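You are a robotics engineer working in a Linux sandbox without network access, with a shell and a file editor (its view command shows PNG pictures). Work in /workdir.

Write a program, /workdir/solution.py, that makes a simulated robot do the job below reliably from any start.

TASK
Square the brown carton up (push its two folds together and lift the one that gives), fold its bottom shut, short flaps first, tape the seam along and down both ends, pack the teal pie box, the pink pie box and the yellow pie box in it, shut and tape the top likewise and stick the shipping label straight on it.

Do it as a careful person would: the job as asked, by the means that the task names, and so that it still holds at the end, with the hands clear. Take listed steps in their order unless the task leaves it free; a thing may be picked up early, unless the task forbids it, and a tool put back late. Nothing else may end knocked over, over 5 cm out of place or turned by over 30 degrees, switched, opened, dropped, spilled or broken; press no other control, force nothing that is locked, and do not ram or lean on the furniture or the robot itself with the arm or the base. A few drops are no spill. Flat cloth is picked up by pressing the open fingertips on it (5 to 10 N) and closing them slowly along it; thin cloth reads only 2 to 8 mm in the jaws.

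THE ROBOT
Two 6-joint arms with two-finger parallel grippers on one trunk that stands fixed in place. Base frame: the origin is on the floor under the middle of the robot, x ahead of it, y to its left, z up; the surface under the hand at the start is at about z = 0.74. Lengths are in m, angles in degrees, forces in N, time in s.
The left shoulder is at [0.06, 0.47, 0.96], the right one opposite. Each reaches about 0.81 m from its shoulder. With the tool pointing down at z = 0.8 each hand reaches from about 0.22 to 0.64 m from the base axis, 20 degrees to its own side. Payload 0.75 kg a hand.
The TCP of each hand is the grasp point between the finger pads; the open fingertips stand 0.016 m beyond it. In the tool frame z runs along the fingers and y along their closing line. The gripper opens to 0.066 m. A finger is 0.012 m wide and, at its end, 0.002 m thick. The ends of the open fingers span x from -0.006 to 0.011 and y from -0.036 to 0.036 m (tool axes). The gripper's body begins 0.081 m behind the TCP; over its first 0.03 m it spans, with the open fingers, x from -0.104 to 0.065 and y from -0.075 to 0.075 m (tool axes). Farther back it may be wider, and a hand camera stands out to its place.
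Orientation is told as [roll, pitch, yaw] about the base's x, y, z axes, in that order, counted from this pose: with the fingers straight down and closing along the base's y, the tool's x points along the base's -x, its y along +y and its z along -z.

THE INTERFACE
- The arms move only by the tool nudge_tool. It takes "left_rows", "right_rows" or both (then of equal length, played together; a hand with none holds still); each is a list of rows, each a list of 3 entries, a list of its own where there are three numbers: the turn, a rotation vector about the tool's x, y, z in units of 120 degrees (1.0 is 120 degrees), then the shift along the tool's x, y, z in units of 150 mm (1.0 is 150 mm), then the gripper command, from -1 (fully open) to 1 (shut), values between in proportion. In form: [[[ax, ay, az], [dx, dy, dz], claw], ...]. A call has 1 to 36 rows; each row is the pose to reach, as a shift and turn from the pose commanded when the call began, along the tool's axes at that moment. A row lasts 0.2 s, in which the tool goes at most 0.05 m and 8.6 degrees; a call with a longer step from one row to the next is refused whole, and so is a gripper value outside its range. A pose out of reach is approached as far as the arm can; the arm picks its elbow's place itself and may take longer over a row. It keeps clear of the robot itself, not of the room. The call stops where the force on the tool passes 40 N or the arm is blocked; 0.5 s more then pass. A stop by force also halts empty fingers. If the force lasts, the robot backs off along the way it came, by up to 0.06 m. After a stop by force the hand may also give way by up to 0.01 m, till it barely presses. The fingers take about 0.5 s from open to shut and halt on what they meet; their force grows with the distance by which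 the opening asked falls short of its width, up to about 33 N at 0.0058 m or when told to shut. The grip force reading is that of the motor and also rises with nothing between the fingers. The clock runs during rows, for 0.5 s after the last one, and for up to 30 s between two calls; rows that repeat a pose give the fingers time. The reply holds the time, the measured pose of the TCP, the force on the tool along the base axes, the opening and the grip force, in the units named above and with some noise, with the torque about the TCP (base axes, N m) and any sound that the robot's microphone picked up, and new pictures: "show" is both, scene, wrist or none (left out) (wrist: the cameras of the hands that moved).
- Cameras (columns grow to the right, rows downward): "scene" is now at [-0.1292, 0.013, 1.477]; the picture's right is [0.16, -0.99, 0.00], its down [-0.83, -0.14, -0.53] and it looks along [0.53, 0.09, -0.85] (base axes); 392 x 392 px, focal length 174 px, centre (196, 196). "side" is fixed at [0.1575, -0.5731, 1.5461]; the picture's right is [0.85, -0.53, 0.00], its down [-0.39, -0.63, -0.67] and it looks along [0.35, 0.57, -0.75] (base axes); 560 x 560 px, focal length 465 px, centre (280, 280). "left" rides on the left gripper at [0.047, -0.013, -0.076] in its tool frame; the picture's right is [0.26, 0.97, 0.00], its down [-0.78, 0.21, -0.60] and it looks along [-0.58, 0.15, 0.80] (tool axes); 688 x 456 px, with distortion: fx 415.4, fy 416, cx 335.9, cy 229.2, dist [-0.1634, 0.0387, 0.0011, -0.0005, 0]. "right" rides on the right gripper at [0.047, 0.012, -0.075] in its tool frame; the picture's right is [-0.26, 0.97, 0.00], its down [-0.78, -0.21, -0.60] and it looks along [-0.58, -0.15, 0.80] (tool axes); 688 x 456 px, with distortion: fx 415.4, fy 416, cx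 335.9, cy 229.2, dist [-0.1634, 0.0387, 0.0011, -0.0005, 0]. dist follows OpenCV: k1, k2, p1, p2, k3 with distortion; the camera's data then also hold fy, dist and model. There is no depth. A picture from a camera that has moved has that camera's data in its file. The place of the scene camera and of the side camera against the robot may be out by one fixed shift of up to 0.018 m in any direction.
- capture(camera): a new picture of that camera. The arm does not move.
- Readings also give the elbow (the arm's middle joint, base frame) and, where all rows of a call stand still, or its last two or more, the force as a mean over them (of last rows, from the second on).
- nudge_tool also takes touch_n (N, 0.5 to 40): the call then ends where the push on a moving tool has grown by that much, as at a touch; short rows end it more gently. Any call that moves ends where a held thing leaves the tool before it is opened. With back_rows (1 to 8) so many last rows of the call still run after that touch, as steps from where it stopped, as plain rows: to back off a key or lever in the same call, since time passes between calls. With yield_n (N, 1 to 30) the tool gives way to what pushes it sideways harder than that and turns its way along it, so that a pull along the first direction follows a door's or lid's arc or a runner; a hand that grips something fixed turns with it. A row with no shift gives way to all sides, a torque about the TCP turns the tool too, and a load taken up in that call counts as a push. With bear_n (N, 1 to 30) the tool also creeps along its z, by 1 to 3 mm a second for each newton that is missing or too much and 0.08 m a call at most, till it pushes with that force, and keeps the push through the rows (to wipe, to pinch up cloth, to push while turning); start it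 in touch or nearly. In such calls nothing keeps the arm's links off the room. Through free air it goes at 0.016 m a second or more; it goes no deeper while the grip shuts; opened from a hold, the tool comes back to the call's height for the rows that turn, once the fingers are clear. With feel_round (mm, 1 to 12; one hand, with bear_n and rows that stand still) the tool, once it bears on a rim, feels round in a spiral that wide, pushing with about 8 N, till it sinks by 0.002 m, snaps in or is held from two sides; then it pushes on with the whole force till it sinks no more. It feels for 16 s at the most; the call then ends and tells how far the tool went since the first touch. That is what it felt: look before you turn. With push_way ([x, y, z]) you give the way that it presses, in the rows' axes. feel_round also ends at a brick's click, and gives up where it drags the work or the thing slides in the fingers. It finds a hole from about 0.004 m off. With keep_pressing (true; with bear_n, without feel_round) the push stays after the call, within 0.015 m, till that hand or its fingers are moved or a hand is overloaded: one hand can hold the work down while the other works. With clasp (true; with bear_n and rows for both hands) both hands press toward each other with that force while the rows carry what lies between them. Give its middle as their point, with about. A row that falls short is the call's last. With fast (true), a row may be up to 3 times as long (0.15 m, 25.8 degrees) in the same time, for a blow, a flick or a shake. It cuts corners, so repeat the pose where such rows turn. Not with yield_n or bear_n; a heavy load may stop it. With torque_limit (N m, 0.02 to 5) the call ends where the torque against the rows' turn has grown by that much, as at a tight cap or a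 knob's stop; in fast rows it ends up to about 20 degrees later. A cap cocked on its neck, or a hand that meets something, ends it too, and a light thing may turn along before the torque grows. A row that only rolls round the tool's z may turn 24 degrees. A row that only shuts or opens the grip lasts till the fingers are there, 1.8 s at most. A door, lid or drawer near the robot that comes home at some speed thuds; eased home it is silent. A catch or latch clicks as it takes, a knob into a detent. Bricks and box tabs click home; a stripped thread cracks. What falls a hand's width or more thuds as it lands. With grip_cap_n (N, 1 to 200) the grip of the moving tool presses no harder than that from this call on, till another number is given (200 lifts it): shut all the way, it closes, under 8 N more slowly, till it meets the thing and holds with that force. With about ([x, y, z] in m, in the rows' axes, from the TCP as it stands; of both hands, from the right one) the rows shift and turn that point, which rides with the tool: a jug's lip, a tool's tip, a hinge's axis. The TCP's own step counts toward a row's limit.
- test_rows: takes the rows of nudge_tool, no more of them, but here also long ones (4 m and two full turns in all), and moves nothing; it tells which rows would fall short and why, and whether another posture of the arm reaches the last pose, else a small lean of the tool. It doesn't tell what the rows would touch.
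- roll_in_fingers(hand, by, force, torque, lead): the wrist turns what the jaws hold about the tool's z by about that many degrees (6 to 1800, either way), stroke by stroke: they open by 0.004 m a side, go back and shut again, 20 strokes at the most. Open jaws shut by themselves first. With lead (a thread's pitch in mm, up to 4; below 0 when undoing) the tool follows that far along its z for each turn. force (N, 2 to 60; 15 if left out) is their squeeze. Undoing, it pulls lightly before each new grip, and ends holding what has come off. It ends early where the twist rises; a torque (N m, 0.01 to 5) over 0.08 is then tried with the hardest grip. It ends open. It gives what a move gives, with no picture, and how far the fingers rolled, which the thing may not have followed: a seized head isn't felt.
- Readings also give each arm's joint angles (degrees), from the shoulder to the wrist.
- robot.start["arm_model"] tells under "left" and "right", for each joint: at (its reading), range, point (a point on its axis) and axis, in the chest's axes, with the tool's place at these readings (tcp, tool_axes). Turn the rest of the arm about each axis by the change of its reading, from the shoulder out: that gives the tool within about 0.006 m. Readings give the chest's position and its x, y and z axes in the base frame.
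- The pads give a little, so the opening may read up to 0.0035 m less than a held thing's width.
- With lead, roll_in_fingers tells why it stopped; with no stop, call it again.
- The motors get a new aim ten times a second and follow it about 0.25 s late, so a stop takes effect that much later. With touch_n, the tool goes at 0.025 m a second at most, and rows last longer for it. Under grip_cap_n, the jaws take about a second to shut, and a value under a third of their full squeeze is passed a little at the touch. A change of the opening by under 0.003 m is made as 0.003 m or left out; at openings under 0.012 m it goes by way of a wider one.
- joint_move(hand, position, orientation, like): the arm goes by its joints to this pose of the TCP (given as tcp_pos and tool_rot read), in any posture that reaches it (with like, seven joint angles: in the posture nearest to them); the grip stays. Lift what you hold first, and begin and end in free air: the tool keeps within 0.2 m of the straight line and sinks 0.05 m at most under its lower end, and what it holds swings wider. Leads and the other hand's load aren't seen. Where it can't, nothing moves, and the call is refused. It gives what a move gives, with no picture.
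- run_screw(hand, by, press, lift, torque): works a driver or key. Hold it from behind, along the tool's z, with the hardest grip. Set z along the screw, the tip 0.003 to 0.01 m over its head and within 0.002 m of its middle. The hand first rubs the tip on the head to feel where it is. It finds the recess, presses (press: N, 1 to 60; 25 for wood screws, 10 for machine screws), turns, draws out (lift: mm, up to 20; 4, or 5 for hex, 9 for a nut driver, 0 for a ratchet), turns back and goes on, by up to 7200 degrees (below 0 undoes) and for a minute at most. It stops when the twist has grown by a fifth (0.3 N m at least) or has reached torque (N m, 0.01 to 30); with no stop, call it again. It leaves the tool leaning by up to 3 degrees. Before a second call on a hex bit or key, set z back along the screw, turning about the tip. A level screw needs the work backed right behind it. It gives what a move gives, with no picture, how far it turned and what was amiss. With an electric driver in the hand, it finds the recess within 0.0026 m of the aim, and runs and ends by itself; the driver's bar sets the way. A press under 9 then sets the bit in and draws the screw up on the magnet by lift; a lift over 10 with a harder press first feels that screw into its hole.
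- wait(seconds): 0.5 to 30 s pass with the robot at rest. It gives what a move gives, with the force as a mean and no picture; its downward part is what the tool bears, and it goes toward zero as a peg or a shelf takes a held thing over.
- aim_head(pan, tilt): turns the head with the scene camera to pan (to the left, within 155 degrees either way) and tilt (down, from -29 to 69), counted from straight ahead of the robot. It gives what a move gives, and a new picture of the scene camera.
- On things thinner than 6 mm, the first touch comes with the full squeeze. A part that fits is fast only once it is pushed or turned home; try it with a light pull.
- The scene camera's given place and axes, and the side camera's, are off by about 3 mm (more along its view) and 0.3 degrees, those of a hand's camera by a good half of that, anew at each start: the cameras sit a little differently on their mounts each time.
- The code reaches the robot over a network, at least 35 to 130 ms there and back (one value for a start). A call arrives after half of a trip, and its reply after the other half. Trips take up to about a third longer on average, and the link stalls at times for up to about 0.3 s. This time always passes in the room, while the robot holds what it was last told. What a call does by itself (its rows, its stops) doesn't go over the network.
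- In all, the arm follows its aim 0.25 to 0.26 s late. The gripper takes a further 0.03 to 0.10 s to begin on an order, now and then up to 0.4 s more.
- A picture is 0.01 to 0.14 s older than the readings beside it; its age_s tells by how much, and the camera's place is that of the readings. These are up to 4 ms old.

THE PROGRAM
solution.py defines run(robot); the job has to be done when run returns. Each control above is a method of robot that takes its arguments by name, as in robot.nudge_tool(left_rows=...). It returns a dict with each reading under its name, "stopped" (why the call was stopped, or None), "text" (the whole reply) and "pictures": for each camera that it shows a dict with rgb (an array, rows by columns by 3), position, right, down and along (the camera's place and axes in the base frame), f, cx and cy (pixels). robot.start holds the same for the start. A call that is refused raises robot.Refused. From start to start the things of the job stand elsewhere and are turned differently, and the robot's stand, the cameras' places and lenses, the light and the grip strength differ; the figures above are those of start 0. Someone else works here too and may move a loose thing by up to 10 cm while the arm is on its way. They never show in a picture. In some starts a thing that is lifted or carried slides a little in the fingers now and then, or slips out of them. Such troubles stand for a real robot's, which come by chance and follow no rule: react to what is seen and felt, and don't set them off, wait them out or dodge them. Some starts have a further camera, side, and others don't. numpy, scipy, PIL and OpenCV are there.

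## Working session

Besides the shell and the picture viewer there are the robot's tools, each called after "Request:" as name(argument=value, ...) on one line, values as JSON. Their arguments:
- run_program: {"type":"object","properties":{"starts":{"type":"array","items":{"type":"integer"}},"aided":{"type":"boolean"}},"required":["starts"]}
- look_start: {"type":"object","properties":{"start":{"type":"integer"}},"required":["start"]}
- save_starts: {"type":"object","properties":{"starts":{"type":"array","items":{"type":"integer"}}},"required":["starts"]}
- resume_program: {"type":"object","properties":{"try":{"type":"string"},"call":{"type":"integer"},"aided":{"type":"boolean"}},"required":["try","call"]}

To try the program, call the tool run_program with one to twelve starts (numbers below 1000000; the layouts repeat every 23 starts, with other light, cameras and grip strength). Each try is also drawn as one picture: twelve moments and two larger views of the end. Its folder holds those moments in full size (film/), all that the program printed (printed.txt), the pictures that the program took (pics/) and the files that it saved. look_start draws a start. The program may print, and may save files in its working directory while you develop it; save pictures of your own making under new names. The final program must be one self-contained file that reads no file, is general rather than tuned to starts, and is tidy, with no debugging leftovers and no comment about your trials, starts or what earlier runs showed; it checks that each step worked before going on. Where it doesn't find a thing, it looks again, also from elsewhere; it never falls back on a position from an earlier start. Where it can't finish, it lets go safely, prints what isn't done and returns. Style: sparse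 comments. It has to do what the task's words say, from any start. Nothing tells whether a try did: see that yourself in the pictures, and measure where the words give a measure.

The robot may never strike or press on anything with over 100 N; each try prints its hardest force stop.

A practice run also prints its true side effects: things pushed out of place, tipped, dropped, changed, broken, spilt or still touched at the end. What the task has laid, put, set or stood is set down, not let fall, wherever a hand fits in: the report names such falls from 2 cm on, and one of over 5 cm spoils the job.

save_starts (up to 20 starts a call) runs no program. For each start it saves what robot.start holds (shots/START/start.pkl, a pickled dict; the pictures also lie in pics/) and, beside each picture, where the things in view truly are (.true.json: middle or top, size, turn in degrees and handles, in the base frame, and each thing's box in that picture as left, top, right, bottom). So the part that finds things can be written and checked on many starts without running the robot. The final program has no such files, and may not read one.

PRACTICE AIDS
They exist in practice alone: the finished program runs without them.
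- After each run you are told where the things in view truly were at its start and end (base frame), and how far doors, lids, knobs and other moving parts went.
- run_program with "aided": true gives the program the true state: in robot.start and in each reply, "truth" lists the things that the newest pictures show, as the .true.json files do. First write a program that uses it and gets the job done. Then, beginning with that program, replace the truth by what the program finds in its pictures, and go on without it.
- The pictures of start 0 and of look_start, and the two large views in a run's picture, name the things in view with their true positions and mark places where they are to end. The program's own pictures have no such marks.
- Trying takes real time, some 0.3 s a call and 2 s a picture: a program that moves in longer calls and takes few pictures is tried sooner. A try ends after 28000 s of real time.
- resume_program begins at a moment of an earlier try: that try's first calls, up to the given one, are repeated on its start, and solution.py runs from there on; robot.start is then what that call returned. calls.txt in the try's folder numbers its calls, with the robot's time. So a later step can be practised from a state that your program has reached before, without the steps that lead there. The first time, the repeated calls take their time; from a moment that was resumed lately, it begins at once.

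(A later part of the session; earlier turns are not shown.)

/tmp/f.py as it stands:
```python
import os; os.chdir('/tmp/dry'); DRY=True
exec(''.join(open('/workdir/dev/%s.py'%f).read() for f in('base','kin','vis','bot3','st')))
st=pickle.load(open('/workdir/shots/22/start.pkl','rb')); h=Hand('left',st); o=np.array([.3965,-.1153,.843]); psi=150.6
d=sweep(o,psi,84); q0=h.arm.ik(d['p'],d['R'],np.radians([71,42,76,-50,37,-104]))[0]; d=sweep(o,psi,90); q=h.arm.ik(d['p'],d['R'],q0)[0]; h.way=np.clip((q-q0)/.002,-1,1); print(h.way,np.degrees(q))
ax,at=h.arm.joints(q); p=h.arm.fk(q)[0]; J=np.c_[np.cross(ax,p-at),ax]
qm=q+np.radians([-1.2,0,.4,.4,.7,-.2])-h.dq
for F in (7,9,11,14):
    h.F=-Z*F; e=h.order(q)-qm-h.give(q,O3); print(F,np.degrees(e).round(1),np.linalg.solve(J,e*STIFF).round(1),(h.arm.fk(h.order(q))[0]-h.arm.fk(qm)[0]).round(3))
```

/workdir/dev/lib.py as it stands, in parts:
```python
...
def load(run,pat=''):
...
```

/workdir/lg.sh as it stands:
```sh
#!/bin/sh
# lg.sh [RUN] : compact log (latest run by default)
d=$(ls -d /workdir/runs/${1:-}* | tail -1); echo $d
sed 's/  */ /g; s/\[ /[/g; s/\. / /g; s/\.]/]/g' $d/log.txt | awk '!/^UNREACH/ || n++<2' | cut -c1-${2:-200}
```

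```bash
cd /workdir && sed -n 197,207p dev/st.py; for f in e14 e16 e22 e23 e24 e45 e46 e48; do echo "#### $f"; cat dev/$f.py; done
```

```text
def heard(b): return ''.join(l[7:] for l in b.last['text'].split('\n') if l.startswith('heard'))
def wall_tool(c,psi,sg,phi,al,flip,w,gap=0,F=0):
    """Tips on the long wall at the sg side (+1: far) of a carton that is turned by phi about that wall's normal."""
    N=sg*hd(psi-90); A=ex(hd(psi-90)*np.radians(phi)); al=np.radians(al); R=axes(-N*np.cos(al)-A@Z*np.sin(al),flip*A@hd(psi))
    x=-0.004 if R[:,0]@N>0 else 0.006; x*=min(1,abs(al)/0.15)
    return tip(c+N*(0.0784+gap),R,x=x,w=w,F=-N*F)
def flip_pose(x,y,z,psi,phi,al,gap=0,F=0):
    c=np.array([x,y,z]); N=hd(psi-90); R=lean(55,275,True,1)
    return dict(left=tip(c+N*(0.0784+0.002+gap),R,x=-0.004,w=0,F=-N*F),right=wall_tool(c,psi,-1,phi,al,-1,0.06,gap,F))
def path2(keys,f,step=0.02,turn=5):
    out={'left':[],'right':[]}
#### e14
def front(b):
    for t in b.last.get('truth',[]):
        if t['name']=='brown carton': return np.array(t['centre']),t['yaw']
    return np.array([0.425,-0.105,0.742]),-90
def run(robot):
    b = Bot(robot)
    RL=lean(35,-60,True); RR=lean(10,30,True,1)
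    b.jmove('left',[0.465,0.0,0.86],RL); b.jmove('right',[0.465,-0.26,0.86],RR); b.show('jm',q=True)
    b.go(left=tip([0.465,0.01,0.76],RL), right=tip([0.465,-0.23,0.765],RR))
    b.go(left=dict(by=[0,0,-0.011],F=[0,0,-2]), right=dict(by=[0,0,-0.012],F=[0,0,-2]),step=0.005); b.show('down')
    b.go(left=dict(by=[-0.04,-0.04,0]), right=dict(by=[-0.04,-0.04,0]),step=0.008); b.show('drag'); ang(b)
    b.go(left=dict(by=[0,0,0.08],F=O3), right=dict(by=[0,0,0.08],F=O3)); b.cap('side'); ang(b)
    c,yaw=front(b); A=rz(np.radians(yaw+90))
    def W(x,y,z): return np.r_[c[:2],0]+A@[x-0.465,y+0.065,z]
    RL=A@lean(48,-10,sg=-1); RR=A@lean(45,90,sg=1); w=0.06; X=0.41; Y=-0.07
    b.jgo(left=tip(W(0.325,Y,0.82),RL,w=0), right=tip(W(X,-0.335,0.82),RR,-w/2,w=w))
    b.go(left=tip(W(0.325,Y,0.765),RL), right=tip(W(X,-0.335,0.765),RR,-w/2))
    b.go(left=tip(W(0.33,Y,0.748),RL), right=tip(W(X,-0.335,0.742),RR,-w/2),step=0.006); b.settle('left')
    b.go(left=tip(W(0.342,Y,0.748),RL),step=0.003); b.go(left=tip(W(0.345,Y,0.744),RL),step=0.002)
    b.go(left=dict(F=[0,0,-9]),hold=1); b.show('press',['left'],q=True)
    b.go(right=tip(W(X,-0.312,0.742),RR,-w/2),step=0.004)
    def P(a):
        r=np.interp(a,[0,30],[0.142,0.132]); a=np.radians(a)
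        return tip(W(X,-0.17-r*np.cos(a)-0.0035*np.sin(a),0.7435+r*np.sin(a)-0.0035*np.cos(a)),RR,-w/2,w=w)
    def mv(a,c,n=None):
        b.play({'right':[row(P(t)) for t in np.linspace(a,c,n or int(abs(a-c)/5)+1)]}); return ang(b,'%d'%c)
    mv(1,90); mv(90,153); b.show('153'); b.cap('side'); ang(b); mv(153,100); mv(100,80); b.wait(3); ang(b)
    b.go(right=dict(by=[0,-0.06,0.05]),left=dict(F=O3,by=[-0.005,0,0.005])); b.go(left=dict(by=[-0.02,0.02,0.06])); b.cap('side'); ang(b); keep(b,'sq')
#### e16
def run(robot):
    b = Bot(robot); c=[0.465,-0.065,0.742]
    crack(b,c,-90); keep(b,'crack'); T=things(b); ang(b)
    square(b,T['']['centre'],T['']['yaw'],T['left wall']['now'],0.085); keep(b,'sq')
#### e22
def run(robot):
    b = restore(robot,27,'sq')
    c,R,th=pose(b,dry=(np.array([0.47,-0.168,0.818]),np.column_stack([hd(90),Z,hd(0)]),81))
    b.go(right=dict(by=[-0.03,-0.07,0.08])); c2=np.array([0.405,-0.125,0.8665])
    tumble(b,c,R,th,c2,90,-1)
    b.go(right=dict(w=0.012),hold=1); b.go(right=dict(by=[0,-0.05,0])); b.go(right=dict(w=0),hold=2)
    o,psi,th=top_of(b,(c2,standing(90,True),81),True); keep(b,'inv')
    o=o-hd(psi)*0.075*np.cos(np.radians(th))
    f=lambda t,gap=0,F=0: sflap(o,psi,1,t,np.interp(t,[0,40,100,135],[0.066,0.066,0.04,0.032]),np.interp(t,[0,60,130],[35,28,16]),10,gap,F,-1,np.interp(t,[50,120],[-0.03,-0.015]))
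    d=f(0,0.03); b.jmove('left',d['p']+Z*0.06,d['R'],then=[f(t) for t in range(0,150,20)])
    b.go(left=f(0,0.03)); b.show('at',q=True); t0=0
    for top in (30,60,90,115,135,150):
        b.play({'left':[row(f(t,0,1)) for t in np.arange(t0,top+1,5.0)]}); b.show(str(top)); pose(b,('side',)); t0=top
        if top>=90:
            t0=0.35*top; b.play({'left':[row(f(t,0,0)) for t in np.arange(top,t0-1,-8.0)]}); pose(b,('side',))
    keep(b,'short')
#### e23
def run(robot):
    b = restore(robot,32,'inv')
    o,psi,th=top_of(b,(np.array([0.405,-0.127,0.8665]),standing(90,True),81),True)
    o=o-hd(psi)*0.075*np.cos(np.radians(th)); p0=b.R.p.copy(); a=hd(psi)
    f=lambda t,gap=0,F=0,off=-0.06,r=None: sflap(o+(b.R.p-p0)*[1,1,0],psi,1,t,r or np.interp(t,[0,50,100,135],[0.066,0.066,0.045,0.035]),np.interp(t,[0,60,130],[35,28,16]),24,gap,F,-1,off)
    d=f(0,0.05,0,0.055,0.01); b.jmove('left',d['p']+Z*0.1,d['R'],then=[f(t) for t in range(0,150,20)])
    b.go(left=d); b.go(left=f(0,-0.004,0.5,0.055,0.01),step=0.008,hold=1); b.show('sq'); pose(b,('side',)); b.go(left=f(0,0.02,0,0.055,0.01)); pose(b,('side',))
    b.go(left=f(0,0.02)); t0=0; keep(b,'sq')
    for top in (10,20,35,50,70,90,115,135):
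        b.play({'left':[row(f(t,0,2)) for t in np.linspace(t0,top,5)],'right':[(b.R.q,0,a*2)]}); b.show(str(top)); c,R,th=pose(b,('side',),dry=(0,0,90)); t0=top
        assert abs(th-90)<20
        if top>=90:
            t0=0.35*top; b.play({'left':[row(f(t,0,0)) for t in np.arange(top,t0-1,-8.0)],'right':[(b.R.q,0,O3)]}); pose(b,('side',))
    keep(b,'short')
#### e24
def run(robot):
    b = restore(robot,33,'short')
    b.go(left=dict(by=[-0.02,0.04,0.06])); b.go(right=dict(w=0.02),hold=1); b.go(right=dict(by=[0,-0.03,0.05]))
    o,psi,th=top_of(b,(np.array([0.403,-0.136,0.8665]),standing(90,True),87),True); a=hd(psi)
    g=lambda **k: hold_tool(o,psi,-1,0.065,30,1,**k)
    b.jgo(left=g(w=0.03,up=0.06)); b.go(left=g(w=0.03)); b.go(left=g(),hold=2); b.show('hold',['left'],q=True); p0=b.L.p.copy()
    f=lambda t,gap=0,F=0: sflap(o+(b.L.p-p0)*[1,1,0],psi,-1,t,np.interp(t,[0,50,100,135],[0.066,0.066,0.045,0.035]),np.interp(t,[0,60,130],[30,25,16]),np.interp(t,[70,120],[0,12]),gap,F,1,np.interp(t,[70,115],[0.035,-0.015]))
    d=f(0,0.03); b.go(right=dict(d,p=d['p']+Z*0.045)); b.go(right=d); b.show('at',q=True); t0=0
    for top,F in ((20,2.5),(40,4.5),(70,4),(90,1),(115,0),(138,0)):
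        b.play({'right':[row(f(t,0,4)) for t in np.linspace(t0,top,5)],'left':[(b.L.q,0,-a*F)]}); b.show(str(top)); c,R,th=pose(b,('side',),dry=(0,0,90)); t0=top
        assert abs(th-90)<20
    b.play({'right':[row(f(t,0,0)) for t in np.arange(top,40,-8.0)]}); b.go(left=dict(w=0.03),hold=1); b.go(left=dict(by=[0,0.12,0.06]),right=dict(by=Z*0.07))
    o,psi,th=top_of(b,(np.array([0.403,-0.136,0.8665]),standing(90,True),87),True); keep(b,'two')
    g=lambda x,y,psi,**k: hold_tool(np.array([x,y,0.917]),psi,-1,0,0,-1,**k)
    b.jgo(right=g(*o[:2],psi,w=0.03,up=0.06)); b.go(right=g(*o[:2],psi,w=0.03)); b.go(right=g(*o[:2],psi),hold=2); b.show('hold',['right'],q=True)
    b.play({'right':[row(d) for d in path([(*o[:2],psi),(0.39,-0.128,148)],g)]}); b.go(right=dict(w=0.03),hold=1); b.go(right=dict(by=Z*0.06))
    o,psi,th=top_of(b,(np.array([0.39,-0.128,0.8665]),standing(148,True),87),True); keep(b,'set')
    S={'left':1,'right':-1}; f=lambda h,t,gap=0,F=0: lflap(o,psi,S[h],t,0.062,45,gap,F,*((0,0.03,45) if h=='left' else (0.04,-0.02,0)))
    d={h:f(h,0,0.03) for h in H}; b.jgo(**{h:dict(d[h],p=d[h]['p']+Z*0.05) for h in H}); b.go(**d); b.show('at',q=True); t0=0
    for top in (10,25,45,70,90):
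        b.play({h:[row(f(h,t,0,min(6,2+t/8))) for t in np.linspace(t0,top,5)] for h in H}); b.show(str(top)); pose(b,('side',)); t0=top
    keep(b,'long')
#### e45
def run(robot):
    global GR,GP
    b=restore(robot,56,'shorts'); b.L.bias=b.R.bias=np.zeros(6)
    o,psi,th=top_of(b,(np.array([0.3974,-0.1146,0.7923]),standing(151,False),88),False)
    T=lambda t,**k: twist(o,psi,1,t,lam=50,flip=-1,s=0.09,**k); N=lambda t,**k: sweep(o,psi,t,**k); Q=lambda *a,**k: rpress(o,psi,*a,**k); d=T(0,w=0.03,back=0.06)
    b.jgo(left=dict(d,p=d['p']+Z*0.03,then=[T(t) for t in range(0,80,10)])); b.go(left=d); b.go(left=T(0,w=0.03)); b.go(left=T(0),hold=2); b.show('pinch',['left'],q=True)
    b.jgo(right=lay(o,psi,0.13)); b.go(right=lay(o,psi,0.05)); b.show('over',['right'],q=True)
    world(o,psi,(60,95),(57,95),0,-10); b.go(right=lay(o,psi,-0.005,F=10),step=0.008,hold=1); b.show('lay'); pose(b,('side',))
    world(o,psi,95,95,(0,40),-10); b.play({'left':[row(T(t,F=2)) for t in range(5,41,5)]}); b.show('40'); pose(b,('side',))
    world(o,psi,88,88,40,-10); b.go(right=lay(o,psi,0.02,off=0.005)); b.go(right=lay(o,psi,0.11,off=0.0))
    world(o,psi,88,88,(40,70),-10); b.play({'left':[row(T(t,F=4)) for t in range(45,71,5)]}); pose(b,('side',)); world(o,psi,88,88,70,-10)
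    d=Q(70,0.018,-0.04); b.go(right=dict(d,p=d['p']+Z*0.09)); b.go(right=dict(d,p=d['p']+Z*0.01)); b.go(right=Q(70,0.018,-0.04,F=4),step=0.005)
    b.go(left=dict(T(70,w=0.008),F=O3),hold=1); b.go(left=T(70,w=0.008,back=0.04),step=0.015); world(o,psi,90,90,90,-10); b.go(right=Q(90,0.018,-0.04,F=10),step=0.004,hold=1); b.show('far90',['right']); log(b.R.excess())
    o,psi,th=top_of(b,(o-Z*0.0505,standing(148,False),88),False)
    b.go(left=dict(by=Z*0.09+hd(psi)*0.01)); b.go(left=N(-14,gap=0.012,up=0.05)); b.go(left=N(-14,gap=0.012)); b.go(left=N(-14),step=0.006)
    world(o,psi,90,90,90,(-10,90)); b.play({'left':[row(N(t,F=np.interp(t,[0,20,90],[1,4,7]))) for t in range(-12,91,6)]}); b.show('near',q=True); pose(b); world(o,psi,90,90,90,90)
    keep(b,'N')
    for F in (8,9,10,11,12): b.go(left=N(90,F=F),hold=1); log('ramp',F,b.L.force,b.L.p.round(4),b.L.way.round(1))
    b.go(right=dict(F=O3,by=Z*0.02)); b.go(right=dict(by=Z*0.1+hd(psi+130)*0.08)); b.show('alone',['left']); pose(b); keep(b,'B2')
    for F in (11,10,9,8,7,6,5,7,9,11,12): b.go(left=N(90,F=F),hold=1); log('ramp',F,b.L.force,b.L.p.round(4))
    pose(b); return
    world(None,0); g=(0.6415,-0.52,0.773); yaw=0; T=lambda **k: gun_grip(g,yaw,25,-12,u=-0.183,**k)
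    b.go(right=dict(w=0.066)); d=T(back=0.07); b.jmove('right',d['p']+[0.12,0,0.16],d['R'],near=[-0.7,0.4,-2.3]); g,yaw=gun_seen(b); b.go(right=T(back=0.07)); b.go(right=T(),step=0.015,hold=1); b.settle('right'); b.show('at',['right'],q=True); b.cap('right','g0')
    b.go(right=dict(w=0),hold=4,kw=dict(grip_cap_n=200)); b.show('grip',['right']); b.cap('right','g1'); b.R.load=4.5; b.go(right=dict(by=Z*0.2),step=0.015,hold=3); b.show('lift',['right'],q=True); b.cap('right','g2'); inhand(b,'lift')
    GR,GP=rpy(0,-40,0)@rz(np.pi),np.array([-0.19,0.033,-0.002]); b.R.load_at=GR.T@([-0.13,0.045,0]-GP); b.jgo(right=rolled(o,psi,-0.16,0.04,-10)); b.settle('right'); GR,GP=inhand(b,'up'); b.cap('right','g3'); b.cap('scene','g4'); keep(b,'G2')
#### e46
GR,GP=rpy(0,-51.8,0)@rz(np.pi),np.array([-0.1903,0.0338,-0.0071])
def run(robot):
    global GR,GP
    b = restore(robot,59,'B2'); o,psi=np.array([0.3974,-0.1142,0.8428]),150.7; K=lambda *a: rolled(o,psi,*a); b.go(left=dict(F=-Z*9))
    world(None,0); g=(0.6415,-0.52,0.773); yaw=0; T=lambda **k: gun_grip(g,yaw,25,-12,u=-0.183,**k)
    b.go(right=dict(w=0.066)); d=T(back=0.07); b.jmove('right',d['p']+[0.12,0,0.16],d['R'],near=[-0.7,0.4,-2.3]); g,yaw=gun_seen(b); b.go(right=T(back=0.07)); b.go(right=T(),step=0.015,hold=1); b.settle('right'); b.show('at',['right'],q=True); pass
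    b.go(right=dict(w=0),hold=4,kw=dict(grip_cap_n=200)); b.show('grip',['right']); b.R.load=4.5; b.go(right=dict(by=Z*0.2),step=0.015,hold=3); b.show('lift',['right'],q=True); inhand(b,'lift')
    GR,GP=rpy(0,-50,0)@rz(np.pi),np.array([-0.19,0.033,-0.002]); b.R.load_at=GR.T@([-0.13,0.045,0]-GP); b.jgo(right=rolled(o,psi,-0.16,0.04,-10)); b.settle('right'); GR,GP=inhand(b,'up'); b.cap('right','g3'); keep(b,'G2')
    b.R.at=GR.T@-GP; P=-15
    o,psi,th=top_of(b,(o-Z*0.0505,standing(150,False),88),False)
    def see(t): log('H',heard(b)); roller(b,o,psi,t)
    b.go(right=K(-0.08,0.035,P)); b.settle('right'); see('hover'); b.cap('right','h1'); b.cap('scene','h2'); inhand(b,'h'); keep(b,'H')
    b.go(right=K(-0.14,0.03,P)); b.go(right=K(-0.135,-0.06,P)); b.settle('right'); b.go(right=K(-0.1204,-0.06,P),step=0.005); b.go(right=K(-0.1204,-0.06,P,4,0),hold=2); see('wall')
    Ft=roll(b,o,psi,-0.19,-0.135,lambda t:P,lambda t:4,1,step=0.02)
    b.go(right=K(-0.1204,0.025,P,1,-Ft),step=0.006); see('over'); b.go(right=K(-0.095,0.02,P,Ft,0),step=0.006); see('in')
    Ft=roll(b,o,psi,-0.095,0,lambda t:np.interp(t,[-0.06,0],[P,10]),lambda t:5,Ft); b.cap('left','h3'); inhand(b,'mid')
    b.go(left=dict(F=O3)); b.go(left=dict(by=Z*0.025)); S=lambda **k: steady(o,psi,lam=48,s=0.03,**k); b.go(left=S(up=0.03)); b.go(left=S()); b.go(left=S(F=8),hold=1)
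    Ft=roll(b,o,psi,0,0.097,lambda t:10,lambda t:5.5,Ft); see('end')
    b.go(right=K(0.1,0.0154,50,1,3),turn=4); see('lean'); b.go(right=K(0.127,0.012,56,1,1),step=0.006,turn=2); see('over'); b.go(right=K(0.127,-0.008,60,0,0),step=0.006,turn=2); see('down'); b.go(right=K(0.1204,-0.01,60,-3,0),step=0.006,hold=1); see('wall')
    Ft=roll(b,o,psi,0.14,0.19,lambda t:60,lambda t:3,1,step=0.02); see('low'); b.cap('scene'); keep(b,'F2')
    for s,h,f in ((0.135,-0.058,55),(0.15,-0.058,40),(0.175,-0.04,30),(0.19,0.0,25),(0.19,0.04,25),(0.16,0.09,20)):
        b.go(right=K(s,h,f),step=0.01,turn=3); log(s,h,f,heard(b))
    b.go(left=dict(F=O3)); b.go(left=dict(by=Z*0.03)); b.go(left=dict(by=Z*0.08+hd(psi-60)*0.12)); inhand(b,'x')
    g=np.array([0.6415,-0.52,0.773]); T=lambda up: dict(p=g+GP+Z*up,R=gun_grip(g,0,28,-12)["R"])
    b.go(right=K(0,0.16,10)); b.jgo(right=dict(T(0.15),then=[T(u) for u in (0.1,0.07,0.05,0.03,0)])); b.show('over',['right'],q=True); inhand(b,'y'); b.go(right=T(0.1),step=0.02); b.R.load=2; b.go(right=T(0.02),step=0.008); b.R.load=0; b.go(right=T(0.003),step=0.005,hold=1); b.show('down',['right']); inhand(b,'z')
    b.go(right=dict(w=0.045),hold=2); b.go(right=dict(by=-b.R.R[:,2]*0.08)); b.go(right=dict(by=Z*0.12)); gun_truth(b,('side',)); pose(b)
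    d=aimcam(b,'left',[0.58,0.16,0.81],[0.8,0.1,-0.6],0.2,[0,0,-1]); b.jmove('left',d['p'],d['R']); b.go(left=dict(w=0.066),hold=1); b.cap('left','lab'); b.truth('label'); b.cap('scene'); b.cap('side'); keep(b,'D2')
#### e48
GR,GP=rpy(0,-52.6,0)@rz(np.pi),np.array([-0.1925,0.0336,-0.0065])
def run(robot):
    b = restore(robot,60,'H'); o,psi=np.array([0.3974,-0.1143,0.8428]),150.7; P=-15; K=lambda *a: rolled(o,psi,*a)
    def see(t): log('H',heard(b)); roller(b,o,psi,t)
    b.go(right=K(-0.14,0.03,P)); b.go(right=K(-0.132,-0.055,P)); b.settle('right'); b.go(right=K(-0.1204,-0.055,P),step=0.005); b.go(right=K(-0.1204,-0.055,P,3.5,0),hold=1); see('wall')
    b.go(right=K(-0.1204,-0.006,P,3.5,0),step=0.005); see('up'); b.go(right=K(-0.122,-0.006,P),hold=1); see('ease'); b.go(right=K(-0.122,0.024,P),step=0.008); see('over'); b.go(right=K(-0.099,0.022,P),step=0.008); b.settle('right'); see('in')
    b.go(right=K(-0.099,0.0154,P,0,5),step=0.004); see('press'); Ft=0.5
    Ft=roll(b,o,psi,-0.099,0,lambda t:np.interp(t,[-0.06,0],[P,10]),lambda t:5,Ft); inhand(b,'mid')
    b.go(left=dict(F=O3)); b.go(left=dict(by=Z*0.025)); S=lambda **k: steady(o,psi,lam=48,s=0.03,**k); b.go(left=S(up=0.03)); b.go(left=S()); b.go(left=S(F=8),hold=1)
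    Ft=roll(b,o,psi,0,0.097,lambda t:10,lambda t:5.5,Ft); see('end')
    b.go(right=K(0.1,0.02,10)); see('ease'); b.go(right=K(0.132,0.018,58),step=0.008,turn=5); see('over'); b.go(right=K(0.13,-0.008,60),step=0.008); b.settle('right'); see('down'); b.go(right=K(0.1204,-0.008,60),step=0.005); b.go(right=K(0.1204,-0.008,60,-3.5,0),hold=1); see('wall')
    b.go(right=K(0.1204,-0.052,60,-3.5,0.5),step=0.005,hold=1); see('low'); b.go(right=K(0.122,-0.052,60)); b.cap('scene'); keep(b,'F2')
    for s,h,f in ((0.135,-0.058,55),(0.15,-0.058,40),(0.175,-0.04,30),(0.19,0.0,25),(0.19,0.04,25),(0.16,0.09,20)):
        b.go(right=K(s,h,f),step=0.01,turn=3); log(s,h,f,heard(b))
    b.go(left=dict(F=O3)); b.go(left=dict(by=Z*0.03)); b.go(left=dict(by=Z*0.08+hd(psi-60)*0.12)); inhand(b,'x')
    g=np.array([0.6415,-0.52,0.773]); T=lambda up: dict(p=g+GP+Z*up,R=gun_grip(g,0,28,-12)["R"])
    b.go(right=K(0.05,0.13,10)); b.jgo(right=dict(T(0.15),then=[T(u) for u in (0.1,0.07,0.05,0.03,0)])); b.show('over',['right'],q=True); inhand(b,'y'); b.go(right=T(0.1),step=0.02); b.R.load=2; b.go(right=T(0.02),step=0.008); b.R.load=0; b.go(right=T(0.003),step=0.005,hold=1); b.show('down',['right']); inhand(b,'z')
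    b.go(right=dict(w=0.045),hold=2); b.go(right=dict(by=-b.R.R[:,2]*0.08)); b.go(right=dict(by=Z*0.12)); gun_truth(b,('side',)); pose(b)
    d=aimcam(b,'left',[0.58,0.16,0.81],[0.8,0.1,-0.6],0.2,[0,0,-1]); b.jmove('left',d['p'],d['R']); b.go(left=dict(w=0.066),hold=1); b.cap('left','lab'); b.truth('label'); b.cap('scene'); b.cap('side'); keep(b,'D2')
```

```bash
cd /workdir && for f in e40 e41 e42 e44 e49 e50 e20 e21; do echo "#### $f"; cat dev/$f.py; done
```

```text
#### e40
def run(robot):
    b=restore(robot,49,'D'); o,psi,th=top_of(b,(np.array([0.385,-0.127,0.8665]),standing(148,True),88),True); F=5; world(o,psi,90,90,90,90); b.L.firm=b.R.firm=True
    x,y,az=0.385,-0.11,100; V=lambda *k: vee(*k,fl=-1,fr=-1)
    K=[(*o[:2],.828,psi-28,0,33,0,F),(*o[:2],.85,psi-28,0,30,0,F),(x,y,.93,az,0,10,0,F),(x,y,.93,az,-90,0,0,F),(x,y,.93,az,-180,-10,0,F),(x,y,.85,az,-180,-35,0,F),(x,y,.83,az,-180,-35,0,F)]
    P=path2(K,V); d=V(*K[0][:6],0.014)
    for h in H: b.jmove(h,d[h]["p"]+Z*0.13,d[h]['R'],then=P[h])
    b.go(**d); b.go(**V(*K[0][:6],0.004),step=0.015); b.settle(*H); b.go(**V(*K[0]),hold=2); b.show('clasp',q=True); world(None,0)
    for i in range(len(K)-1):
        b.play({h:[row(d) for d in v] for h,v in path2(K[i:i+2],V,0.01,4).items()}); b.show(str(i)); c=pose(b,('side','scene') if i==2 else ('side',),dry=(np.array(K[i+1][:3]),))[0]
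        assert np.linalg.norm(c-K[i+1][:3])<0.055
    b.go(**V(*K[-1][:6]),hold=1); b.go(**V(*K[-1][:6],0.05)); b.go(left=dict(by=Z*0.12),right=dict(by=Z*0.1)); pose(b); b.L.firm=b.R.firm=False; keep(b,'P')
#### e41
def run(robot):
    b=restore(robot,54,'P'); o,psi,th=top_of(b,(np.array([0.39,-0.1135,0.7923]),standing(68,False),88),False); world(o,psi,0,0,None,0)
    PP=pies(b,('scene','side')); X,Y=0.345,-0.045
    g=lambda x,y,psi,th,**k: twist(np.array([x,y,0.8428]),psi,1,th,0,-1,s=-0.078,r=0.054,**k)
    b.go(left=dict(by=[0,0.1,0.05]),right=dict(by=Z*0.08)); d=g(*o[:2],psi,0,w=0.04,back=0.07); b.jmove('right',d['p'],d['R'],then=path([(*o[:2],psi,0),(X,Y,0,0),(X,Y,0,-95)],g))
    b.go(right=d); b.go(right=g(*o[:2],psi,0,w=0.04)); b.go(right=dict(w=0),hold=2); b.show('hold',['right'],q=True); world(None,0)
    b.play({'right':[row(d) for d in path([(*o[:2],psi,0),(X+.01,-.1,0,0),(X,Y,0,0)],g)]}); b.settle('right')
    o,psi,th=top_of(b,(np.array([X,Y,0.7923]),standing(0,False),88),False); psi=(psi+90)%180-90
    f=lambda **k: twist(o,psi,-1,0,-15,-1,s=0.035,r=0.056,**k)
    d=f(w=0.04,back=0.06); b.jmove('left',d['p'],d['R']); b.go(left=d); b.go(left=f(w=0.04)); b.go(left=dict(w=0),hold=2); b.show('both',q=True); t0=0
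    for top in (-30,-60,-97,-52):
        b.play({'right':[row(g(X,Y,0,t)) for t in np.linspace(t0,top,8)],'left':[(b.L.q,0,-Z*2)]}); b.show(str(top)); pose(b,('side',)); t0=top
    b.go(right=dict(F=-Z*2)); b.go(left=dict(w=0.03,F=O3),hold=1); b.go(left=dict(by=Z*0.06)); keep(b,'splay')
    for (c,yaw),(s,tilt,z) in zip(PP,((0.050,-18,0.7735),(-0.050,18,0.7735),(0,0,0.7625))):
        world(None,0); b.go(right=g(X,Y-0.065,0,-52,F=1),step=0.015)
        az=(yaw-10)%180+10; d=pie_tool(c,az,along=-0.003,up=0.07); b.jgo(left=dict(d,p=d['p']+Z*0.1)); b.go(left=d); b.go(left=pie_tool(c,az,along=-0.003,up=0.025)); b.settle('left'); b.go(left=pie_tool(c,az,along=-0.003),step=0.012); b.settle('left')
        b.go(left=dict(w=0),hold=5,kw=dict(grip_cap_n=6)); b.show('grip',['left'],q=True); log(b.L.grip); b.L.load=1
        b.go(left=dict(by=Z*0.04),step=0.012); b.go(left=dict(by=Z*0.13)); b.show('up',['left']); pies(b)
        b.go(right=g(X,Y,0,-52,F=1),step=0.015); b.settle('right')
        o,psi,th=top_of(b,(np.array([X,Y,0.7923]),standing(0,False),88),False); psi=(psi+90)%180-90; world(o,psi,0,0,-52,0)
        P=lambda s,y,z,tilt,w=0: pie_tool(np.r_[(o+hd(psi)*s+hd(psi+90)*y)[:2],z],psi+90,tilt=tilt,along=-0.003,w=w)
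        b.jgo(left=P(0,0.1,0.948,0)); b.play({'left':[row(d) for d in path([(0,0.1,0.948,0),(0,0.005,0.948,0),(0,-0.006,0.93,0),(s,-0.006,0.86,tilt)],P)]}); b.settle('left'); b.go(left=P(s,-0.006,z+0.02,tilt),step=0.02); b.settle('left'); b.show('in',['left'],q=True); pies(b,('side',)); b.go(left=P(s,-0.006,z,tilt),step=0.007,hold=1); b.L.load=0; b.show('down',['left']); pies(b,('side',))
        b.go(left=dict(w=0.057),hold=2); b.play({'left':[row(d) for d in path([(s,-0.006,z,tilt,0.057),(s,-0.006,0.86,tilt,0.057),(0,0,0.93,0,0.057)],P)]}); pies(b,('left',)); pose(b,('side',)); b.go(left=P(0,0.1,0.948,0,0.066))
    keep(b,'packed')
#### e42
def run(robot):
    b=restore(robot,55,'packed'); X,Y=0.345,-0.045; ZT=0.8428
    g=lambda x,y,psi,th,**k: twist(np.array([x,y,ZT]),psi,1,th,0,-1,s=-0.078,r=0.054,**k)
    b.go(left=dict(by=[0,0.08,0.02])); b.play({'right':[row(g(X,Y,0,t,F=3)) for t in np.linspace(-52,8,10)]}); pose(b,('side',))
    b.play({'right':[row(d) for d in path([(X,Y,0,0),(0.36,-0.1,0,0)],lambda *k:g(*k,F=1),0.012)]}); pose(b,('side',)); b.play({'right':[row(d) for d in path([(0.36,-0.1,0,0),(0.405,-0.122,-32,0)],lambda *k:g(*k,F=1),0.012,3)]}); pose(b,('side',))
    b.go(right=g(0.405,-0.122,-32,-10)); b.go(right=dict(w=0.04),hold=1); b.go(right=dict(by=Z*0.07))
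    o,psi,th=top_of(b,(np.array([0.405,-0.122,0.7923]),standing(148,False),88),False); keep(b,'set2')
    S={'left':1,'right':-1}; FLP={'left':-1,'right':1}
    f=lambda h,t,gap=0,F=0: sflap(o,psi,S[h],t,np.interp(t,[0,50,100,135],[0.066,0.066,0.045,0.035]),np.interp(t,[0,60,130],[28,25,18]),np.interp(t,[60,120],[20,10] if h=="right" else [0,10]),gap,F,FLP[h],0)
    world(o,psi,0,0,0,-10); d={h:f(h,0,0.025) for h in H}; b.jgo(**{h:dict(d[h],p=d[h]['p']+Z*0.05) for h in H}); b.go(**d); b.show('at',q=True); t0=0
    for top in (20,45,70,100,130):
        world(o,psi,(t0,top),(t0,top),0,-10); b.play({h:[row(f(h,t,0,3)) for t in np.linspace(t0,top,6)] for h in H}); b.show(str(top)); pose(b,('side',)); t0=top
    world(o,psi,66,66,0,-10); b.play({h:[row(f(h,t)) for t in np.arange(t0,50,-8.0)] for h in H}); b.go(left=dict(by=Z*0.08),right=dict(by=Z*0.08))
    o,psi,th=top_of(b,(np.array([0.405,-0.122,0.7923]),standing(148,False),88),False); keep(b,'shorts')
    T=lambda t,**k: twist(o,psi,1,t,lam=50,flip=-1,s=0.09,**k); N=lambda t,**k: sweep(o,psi,t,**k); Q=lambda *a,**k: rpress(o,psi,*a,**k); d=T(0,w=0.03,back=0.06)
    b.jgo(left=dict(d,p=d['p']+Z*0.03,then=[T(t) for t in range(0,80,10)])); b.go(left=d); b.go(left=T(0,w=0.03)); b.go(left=T(0),hold=2); b.show('pinch',['left'],q=True)
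    b.jgo(right=lay(o,psi,0.13)); b.go(right=lay(o,psi,0.05)); b.show('over',['right'],q=True)
    world(o,psi,(60,95),(57,95),0,-10); b.go(right=lay(o,psi,-0.005,F=10),step=0.008,hold=1); b.show('lay'); pose(b,('side',))
    world(o,psi,95,95,(0,40),-10); b.play({'left':[row(T(t,F=2)) for t in range(5,41,5)]}); b.show('40'); pose(b,('side',))
    world(o,psi,88,88,40,-10); b.go(right=lay(o,psi,0.02,off=0.005)); b.go(right=lay(o,psi,0.11,off=0.0))
    world(o,psi,88,88,(40,70),-10); b.play({'left':[row(T(t,F=4)) for t in range(45,71,5)]}); pose(b,('side',)); world(o,psi,88,88,70,-10)
    d=Q(70,0.022,-0.04); b.go(right=dict(d,p=d['p']+Z*0.09)); b.go(right=dict(d,p=d['p']+Z*0.01)); b.go(right=Q(70,0.022,-0.04,F=4),step=0.005)
    b.go(left=dict(T(70,w=0.008),F=O3),hold=1); b.go(left=T(70,w=0.008,back=0.04),step=0.015); world(o,psi,90,90,90,-10); b.go(right=Q(90,0.022,-0.04,F=12),step=0.004,hold=1); b.show('far90',['right'])
    o,psi,th=top_of(b,(o-Z*0.0505,standing(148,False),88),False)
    b.go(left=dict(by=Z*0.09+hd(psi)*0.01)); b.go(left=N(-10,gap=0.012,up=0.05)); b.go(left=N(-10,gap=0.012)); b.go(left=N(-10),step=0.006)
    world(o,psi,90,90,90,(-10,90)); b.play({'left':[row(N(t,F=np.interp(t,[0,20,90],[1,4,7]))) for t in range(-6,91,6)]}); b.show('near',q=True); pose(b); world(o,psi,90,90,90,90)
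    b.go(left=N(90,F=14),hold=1); b.go(right=dict(F=O3,by=Z*0.02)); b.go(right=dict(by=Z*0.1+hd(psi+130)*0.08)); b.show('alone',['left']); pose(b); keep(b,'B2')
#### e44
GR,GP=rpy(0,-51.8,0)@rz(np.pi),np.array([-0.1903,0.0338,-0.0071])
def run(robot):
    global GR,GP
    b = restore(robot,57,'G2'); o,psi=np.array([0.3985,-0.1165,0.8428]),150.0; K=lambda *a: rolled(o,psi,*a); GR,GP=inhand(b,'0'); b.R.at=GR.T@-GP; P=-15
    for F in (2,4,6,8,10,8):
        b.go(left=dict(F=-Z*F),hold=1); log('ramp',F,b.L.force,b.L.p.round(4))
    o,psi,th=top_of(b,(o-Z*0.0505,standing(150,False),88),False)
    def see(t): log('H',heard(b)); roller(b,o,psi,t)
    b.go(right=K(-0.08,0.035,P)); b.settle('right'); see('hover'); b.cap('left','h0'); b.cap('right','h1'); b.cap('scene','h2'); inhand(b,'h'); keep(b,'H')
    b.go(right=K(-0.14,0.03,P)); b.go(right=K(-0.135,-0.06,P)); b.settle('right'); b.go(right=K(-0.1204,-0.06,P),step=0.005); b.go(right=K(-0.1204,-0.06,P,4,0),hold=2); see('wall')
    Ft=roll(b,o,psi,-0.19,-0.135,lambda t:P,lambda t:4,1,step=0.02)
    b.go(right=K(-0.1204,0.025,P,1,-Ft),step=0.006); see('over'); b.go(right=K(-0.095,0.02,P,Ft,0),step=0.006); see('in')
    Ft=roll(b,o,psi,-0.095,0,lambda t:np.interp(t,[-0.06,0],[P,10]),lambda t:5,Ft); b.cap('left','h3'); inhand(b,'mid')
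    b.go(left=dict(F=O3)); b.go(left=dict(by=Z*0.025)); S=lambda **k: steady(o,psi,lam=48,s=0.03,**k); b.go(left=S(up=0.03)); b.go(left=S()); b.go(left=S(F=8),hold=1)
    Ft=roll(b,o,psi,0,0.097,lambda t:10,lambda t:5.5,Ft); see('end')
    b.go(right=K(0.1,0.0154,50,1,3),turn=4); see('lean'); b.go(right=K(0.127,0.012,56,1,1),step=0.006,turn=2); see('over'); b.go(right=K(0.127,-0.008,60,0,0),step=0.006,turn=2); see('down'); b.go(right=K(0.1204,-0.01,60,-3,0),step=0.006,hold=1); see('wall')
    Ft=roll(b,o,psi,0.14,0.19,lambda t:60,lambda t:3,1,step=0.02); see('low'); b.cap('scene'); keep(b,'F2')
    for s,h,f in ((0.135,-0.058,55),(0.15,-0.058,40),(0.175,-0.04,30),(0.19,0.0,25),(0.19,0.04,25),(0.16,0.09,20)):
        b.go(right=K(s,h,f),step=0.01,turn=3); log(s,h,f,heard(b))
    b.go(left=dict(F=O3)); b.go(left=dict(by=Z*0.03)); b.go(left=dict(by=Z*0.08+hd(psi-60)*0.12)); inhand(b,'x')
    g=np.array([0.6415,-0.52,0.773]); T=lambda up: dict(p=g+GP+Z*up,R=gun_grip(g,0,28,-12)["R"])
    b.go(right=K(0,0.16,10)); b.jgo(right=dict(T(0.15),then=[T(u) for u in (0.1,0.07,0.05,0.03,0)])); b.show('over',['right'],q=True); inhand(b,'y'); b.go(right=T(0.1),step=0.02); b.R.load=2; b.go(right=T(0.02),step=0.008); b.R.load=0; b.go(right=T(0.003),step=0.005,hold=1); b.show('down',['right']); inhand(b,'z')
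    b.go(right=dict(w=0.045),hold=2); b.go(right=dict(by=-b.R.R[:,2]*0.08)); b.go(right=dict(by=Z*0.12)); gun_truth(b,('side',)); pose(b)
    d=aimcam(b,'left',[0.58,0.16,0.81],[0.8,0.1,-0.6],0.2,[0,0,-1]); b.jmove('left',d['p'],d['R']); b.go(left=dict(w=0.066),hold=1); b.cap('left','lab'); b.truth('label'); b.cap('scene'); b.cap('side'); keep(b,'D2')
#### e49
def lab(b,tag,cams=('side',)):
    for c in cams:
        b.cap(c); log(tag,[(t['centre'],t['yaw'],t['tilt'],t.get('size'),t.get('foot_top_z')) for t in b.last.get('truth',[]) if 'shipping' in t['name']])
def run(robot):
    b=restore(robot,63,'D2'); o,psi=np.array([0.3974,-0.1143,0.8428]),150.7
    e=np.array([0.563,0.16,0.815]); az=0; SG=1
    G=lambda d,up=0,p=20,w=0.03: tip(e+hd(az)*d+Z*up,lean(90-p,az,False,SG),w=w)
    C=lambda s,h,p=28,w=0: tip(o+hd(psi)*s+hd(psi-90)*0.037+Z*h,lean(90-p,psi+180,False,SG),w=w)
    d=G(-0.05,0.05); b.jmove('left',d['p'],d['R'],then=[G(0),C(0.05,0.05),C(0.05,0.01)]); b.go(left=G(-0.03)); b.settle('left'); b.cap('left'); b.go(left=G(0.014),step=0.01); b.settle('left'); b.show('at',['left'],q=True); b.cap('left')
    b.go(left=dict(w=0),hold=3,kw=dict(grip_cap_n=200)); b.show('grip',['left']); lab(b,'grip',('side','left')); keep(b,'LG')
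    for d,up in ((0.016,0.015),(0.014,0.04),(0.005,0.08),(-0.02,0.12)):
        b.go(left=G(d,up,20,0),step=0.008); b.show(str(up),['left']); lab(b,'up'); log(heard(b))
    b.cap('left'); b.cap('scene')
    b.jgo(left=C(0.05,0.11)); b.show('over',['left'],q=True); lab(b,'over',('side','left','scene')); keep(b,'LO')
#### e50
def lab(b,tag,cams=('side',)):
    for c in cams:
        b.cap(c)
        for t in b.last.get('truth',[]):
            if 'shipping' in t['name']: d=np.array(t['centre'])-o; log(tag,'s,off,h',np.round([d@hd(psi)*1e3,d@hd(psi-90)*1e3,d[2]*1e3]),t['yaw'],t['tilt'],t.get('foot_top_z'),heard(b))
o,psi=np.array([0.3974,-0.1143,0.8428]),150.7
def run(robot):
    b=restore(robot,64,'LO'); OFF=0.036
    C=lambda s,h,p=28,w=0: tip(o+hd(psi)*s+hd(psi-90)*OFF+Z*h,lean(90-p,psi+180,False,1),w=w)
    W=lambda s,h=0.006,w=0.04,F=0,off=0: tip(o+hd(psi)*s+hd(psi-90)*(OFF+off)+Z*h,lean(35,psi,True,1),w=w,F=-Z*F)
    b.go(left=C(0.022,0.09)); b.settle('left'); lab(b,'hover')
    for s,h in ((0.024,0.068),(0.034,0.045),(0.041,0.025),(0.043,0.009)):
        b.go(left=C(s,h),step=0.006); b.show(str(h),['left']); lab(b,'lay')
    d=W(-0.045,0.1); b.jmove('right',d['p'],d['R']); b.go(right=W(-0.045,0.02)); b.go(right=W(-0.045),step=0.007); b.go(right=W(-0.045,F=4),hold=1); lab(b,'press')
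    b.go(right=W(0.012,F=4),step=0.01); b.show('wipe'); lab(b,'wipe'); keep(b,'LW')
    b.go(left=C(0.043,0.011,w=0.006),hold=1); lab(b,'open'); b.go(left=C(0.085,0.012,w=0.006),step=0.008); lab(b,'out'); b.go(left=C(0.15,0.08,w=0.03)); lab(b,'away',('side','scene'))
    b.go(right=W(0.055,F=4),step=0.01); b.go(right=W(0.055,0.03)); lab(b,'wiped',('side','right'))
    b.go(right=W(-0.03,0.1)); lab(b,'end',('side','right')); keep(b,'LE')
#### e20
def run(robot):
    b = restore(robot,27,'sq')
    c,R,th=pose(b,dry=(np.array([0.47,-0.168,0.818]),np.column_stack([hd(90),Z,hd(0)]),81))
    b.go(right=dict(by=[0,-0.02,0.06]))
    tumble(b,c,R,th,np.array([0.46,-0.12,0.8665]),-30,SG); pose(b); keep(b,'inv')
#### e21
def run(robot):
    b = restore(robot,27,'sq')
    c,R,th=pose(b,dry=(np.array([0.47,-0.168,0.818]),np.column_stack([hd(90),Z,hd(0)]),81))
    b.go(right=dict(by=[0,-0.02,0.06])); c2=np.array([0.39,-0.128,0.8665])
    tumble(b,c,R,th,c2,-32,-1); b.go(right=dict(by=Z*0.02))
    o,psi,th=top_of(b,(c2,standing(-32,True),81),True); keep(b,'inv')
    S={'left':(1,1,[35,28,16]),'right':(-1,1,[6,10,10])}
    f=lambda h,t,gap=0,F=0: sflap(o,psi,S[h][0],t,np.interp(t,[0,90,135],[0.06,0.038,0.032]),np.interp(t,[0,60,130],S[h][2]),10,gap,F,S[h][1])
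    for h in H:
        d=f(h,0,0.025); (b.jmove(h,d['p']+Z*0.06,d['R'],then=[f(h,t) for t in range(0,150,20)]) if h=='left' else b.go(right=dict(d,p=d['p']+Z*0.035)))
    b.go(**{h:f(h,0,0.025) for h in H}); b.show('at',q=True); t0=0
    for top in (90,115,135,150):
        b.play({h:[row(f(h,t,0,1.5)) for t in np.arange(t0,top+1,5.0)] for h in H}); b.show(str(top)); pose(b)
        t0=0.4*top
        b.play({h:[row(f(h,t,0,0)) for t in np.arange(top,t0-1,-8.0)] for h in H}); pose(b)
    b.go(**{h:dict(by=Z*0.05+hd(psi)*S[h][0]*0.02) for h in H}); pose(b); keep(b,'short')
```

```bash
cd /workdir && grep -l lying_gun /tmp/*.py dev/*.py; for f in $(grep -l lying_gun /tmp/*.py | tail -1); do cat $f; done; grep -h -E "pinch|hold |grip " runs/03[2-5]*/log.txt runs/055*/log.txt runs/064*/log.txt | cut -c1-220 | head -14; ./lg.sh 063 150 | head -40; python3 -c "
import pickle,numpy as np
L=pickle.load(open('dev/layouts.pkl','rb')); print(L[0]); print(L[4])"; cat dev/truths.py
```

```text
/tmp/t12.py
/tmp/t4.py
exec(open('/workdir/dev/lib.py').read())
I=[]; out={}
for s in range(23):
    st,v=shot(s); T=truths(s); t=T['brown carton'][0]; t0=time.time()
    sh=lambda x:Lying(*x,2).parts(); edge=table_edge(v); sc,pl=find(v,sh,BROWN,(edge-0.02,0.75,-0.45,0.2),range(-175,0,8),height=0.01)
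    f=fit(sh,pl,[.02,.02,8],[v],BROWN); d=f.values[:2]-t['centre'][:2]; v.p=v.p-np.r_[d,0]; edge=table_edge(v); msg='%d C %.2f %.2f %.0f edge %.3f'%(s,sc,f.match,norm(d)*1e3,edge); P=[]; o=out[s]=dict(edge=edge,pies={})
    for c,ti in PIE_TINTS.items():
        sc,pl=find(v,pie_parts,ti,(edge+.02,0.7,-0.1,0.5),range(0,180,10),0.03); e=min(T['pie box'],key=lambda t:norm(pl[:2]-t['centre'][:2])); msg+=' %s %.2f %.0f %.0f'%(c[0],sc,norm(pl[:2]-e['centre'][:2])*1e3,nearest(pl[2]-e['yaw'],0,180)); P+=pie_parts(pl); o['pies'][c]=np.r_[e['centre'][:2],e['yaw']]
    sc,pl=find(v,lying_gun,RED,(edge,0.8,-0.75,-0.25),range(-90,91,6),height=0.06); f=fit(lying_gun,pl,[.02,.02,8],[v],RED); msg+=' gun %.2f %.2f %s'%(sc,f.match,f.values.round(3)); P+=lying_gun(f.values); o['gun']=f.values
    sc,pl=find(v,feeder_parts,DARK,(0.45,0.76,-0.08,0.36),range(-45,45,10),0.1,0.08); e=T['shipping label'][0]; fc=np.array(e['centre'])+heading(e['yaw']+90)*0.026; msg+=' feeder %.2f %.0f %.0f'%(sc,norm(pl[:2]-fc[:2])*1e3,nearest(pl[2]-e['yaw'],0,90)); P+=feeder_parts(pl); o['feeder']=np.r_[fc[:2],e['yaw']+90]
    print(msg,'%.1fs'%(time.time()-t0))
    if s%4==0: I.append(draw(v,P,RED,k=2.5,crop=(np.array([.48,-.12,.74]),(620,250))))
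sheet(I,2); pickle.dump(out,open('/workdir/dev/layouts.pkl','wb'))
pinch c42 r p [ 0.363 -0.169  0.893] dp [-0.1  0.1 -1.3] dq [ 0.1  0.1 -0.1  0.3 -0.2 -0.3] F [-2. -3.  4.] w 0.0023 q [  65   30  137 -129   82   83]
hold c90 l p [ 0.326 -0.072  0.969] dp [-0.3 -1.2 -4. ] dq [ 0.1  0.3  0.3  0.2 -0.6 -0.1] F [ 5. -7.  4.] w 0.0023 q [ 59  34  62  18  57 -38]
hold c112 r p [ 0.338 -0.133  0.971] dp [ 0.2 -0.5 -1.6] dq [ 0.   0.1  0.2 -0.1 -0.2 -0.1] F [-2. -2.  2.] w 0.0023 q [ 50  16  85   1  79 -39]
pinch c123 l p [ 0.36  -0.016  0.971] dp [ 1.3  1.  -0.7] dq [-0.2  0.   0.1 -0.3 -0.   0.4] F [-4.  8.  1.] w 0.0023 q [ 68  21  96 -65  30 -97]
hold c302 r p [ 0.431 -0.215  0.898] dp [-0.6 -0.5  1.2] dq [ 0.1 -0.2  0.1 -0.3  0.2  0.1] F [2. 1. 4.] w 0.0023 q [ 34  23  89   1  68 -31]
grip c330 l p [0.43  0.126 0.78 ] dp [-0.5  0.9 -1.9] dq [-0.   0.1  0.3 -0.  -0.4 -0. ] F [ 0. -0.  3.] w 0.047 q [45 41 84 -6 49 47]
grip c365 l p [0.433 0.204 0.783] dp [ 1.8 -1.1  1.1] dq [-0.   0.1 -0.4  0.1  0.1  0.3] F [ 3. -2.  1.] w 0.0467 q [38 33 99 -6 41 41]
grip c396 l p [0.432 0.286 0.782] dp [0.9 1.2 0.2] dq [-0.2 -0.   0.  -0.2 -0.1 -0.3] F [ 7. -5.  0.] w 0.0467 q [ 28  27 111  -5  35  31]
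grip c585 l p [0.563 0.159 0.828] dp [ 1.7 -1.1  7.3] dq [ 0.2 -0.3 -0.4  0.1  1.  -0.6] F [-11.   7.  10.] w 0.0
grip [([0.621, 0.159, 0.821], -90.0, 0, [0.076, 0.114, 0.0], [0.815, 0.827])]
grip [([0.621, 0.159, 0.821], -90.0, 0, [0.076, 0.114, 0.0], [0.815, 0.827])]
/workdir/runs/063_start22
H rip
wall c520 s,off,h [-112.2 7.3 -48.4] phi -14.9 F [-8 3 -6] L [-2 6 20]
TEXT ['heard: snap, rip, rip']
H snap, rip, rip
up c521 s,off,h [-111.9 0.5 -2.5] phi -14.4 F [-7 3 -10] L [-1 5 20]
H 
ease c522 s,off,h [-122.8 1.5 -0.2] phi -14.9 F [8 -7 -6] L [-1 5 20]
H 
over c523 s,off,h [-122.1 1.8 26.3] phi -14.9 F [9 -9 -8] L [-1 5 19]
H 
in c526 s,off,h [-99.6 0.3 22.9] phi -14.9 F [2 -2 -3] L [-2 6 20]
H rip
press c527 s,off,h [-104.8 0.7 14.1] phi -14.9 F [-4 3 6] L [0 5 19]
roll c528 t -87 m -88 gap -1.2 off 0.3 Ft 0.5 Fl 0.0 ex n,t,l [0 0.1 -0.1] rip 0.0217
roll c529 t -62 m -59 gap -1.4 off 1.1 Ft 0.6 Fl -0.0 ex n,t,l [-0.1 -0.4 -0 ] rip 0.0217
roll c530 t -37 m -35 gap -1.0 off 0.6 Ft 0.3 Fl -0.1 ex n,t,l [0.1 -0.2 -0.1] rip 0.0217
roll c531 t -12 m -11 gap -0.6 off 0.7 Ft 0.2 Fl -0.1 ex n,t,l [-1.1 0 -0.7] rip 0.0217
roll c532 t 0 m -3 gap -0.2 off -2.2 Ft 0.2 Fl -0.5 ex n,t,l [0.3 0.2 0.6] rip 0.0217
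mid c533 GP [-195.6 33.8 -6.5] pitch 52.4 wchk 15.0 tilt 89 w 0.0217
roll c539 t 25 m 24 gap -0.0 off 1.1 Ft 0.3 Fl 0.0 ex n,t,l [0.1 0.2 0.1] rip 0.0217
roll c540 t 50 m 49 gap -0.3 off 0.5 Ft 0.5 Fl 0.1 ex n,t,l [-0.2 0.4 -0.4] rip 0.0217
roll c541 t 75 m 77 gap -0.4 off 0.7 Ft 0.7 Fl -0.1 ex n,t,l [-0.6 0 -0.8] rip 0.0217
roll c542 t 97 m 98 gap -0.3 off -1.2 Ft 0.7 Fl -0.5 ex n,t,l [-0.2 -0.1 -0 ] rip 0.0217
H rip
end c542 s,off,h [98.2 -1.2 15.1] phi 9.9 F [-1 5 2] L [-1 0 17]
H 
ease c543 s,off,h [98.2 4.4 26.3] phi 10.2 F [-1 3 -8] L [-1 -0 18]
H 
over c544 s,off,h [129.9 5 29.6] phi 59.1 F [-6 -8 -4] L [-0 1 18]
H 
down c546 s,off,h [129.3 0.3 -8.7] phi 60.2 F [0 0 -2] L [-0 -1 17]
H rip
wall c548 s,off,h [117.1 8.9 -0.9] phi 60.1 F [12 8 -8] L [-1 0 17]
H rip, snap, rip
low c549 s,off,h [115.9 7.5 -48.1] phi 60.0 F [5 -1 -1] L [-0 1 17]
KEEP F2 call 551
0.135 -0.058 55 
0.15 -0.058 40 
0.175 -0.04 30 
{'edge': np.float64(0.27400000000000013), 'pies': {'teal': array([0.452, 0.135, 7.   ]), 'pink': array([0.441, 0.214, 7.   ]), 'yellow': array([0.431, 0.294, 7.   ])}, 'gun': array([ 0.68059984, -0.4861077 , 24.31906409]), 'feeder': array([  0.65174011,   0.19539495, -29.        ])}
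{'edge': np.float64(0.22600000000000006), 'pies': {'teal': array([4.41e-01, 1.06e-01, 1.75e+02]), 'pink': array([  0.447,   0.185, 175.   ]), 'yellow': array([4.41e-01, 1.06e-01, 1.75e+02])}, 'gun': array([  0.57686166,  -0.60651667, -19.49806014]), 'feeder': array([ 0.64972747,  0.06703444, 18.        ])}
import json,glob,numpy as np
def truths(s):
    T={}
    for f in glob.glob('/workdir/shots/%d/pics/*.true.json'%s):
        d=json.load(open(f))
        for t in (d if isinstance(d,list) else d['things']): T[(t['name'],tuple(t.get('centre',())))]=t
    out={}
    for (n,_),t in T.items(): out.setdefault(n,[]).append(t)
    return out
```

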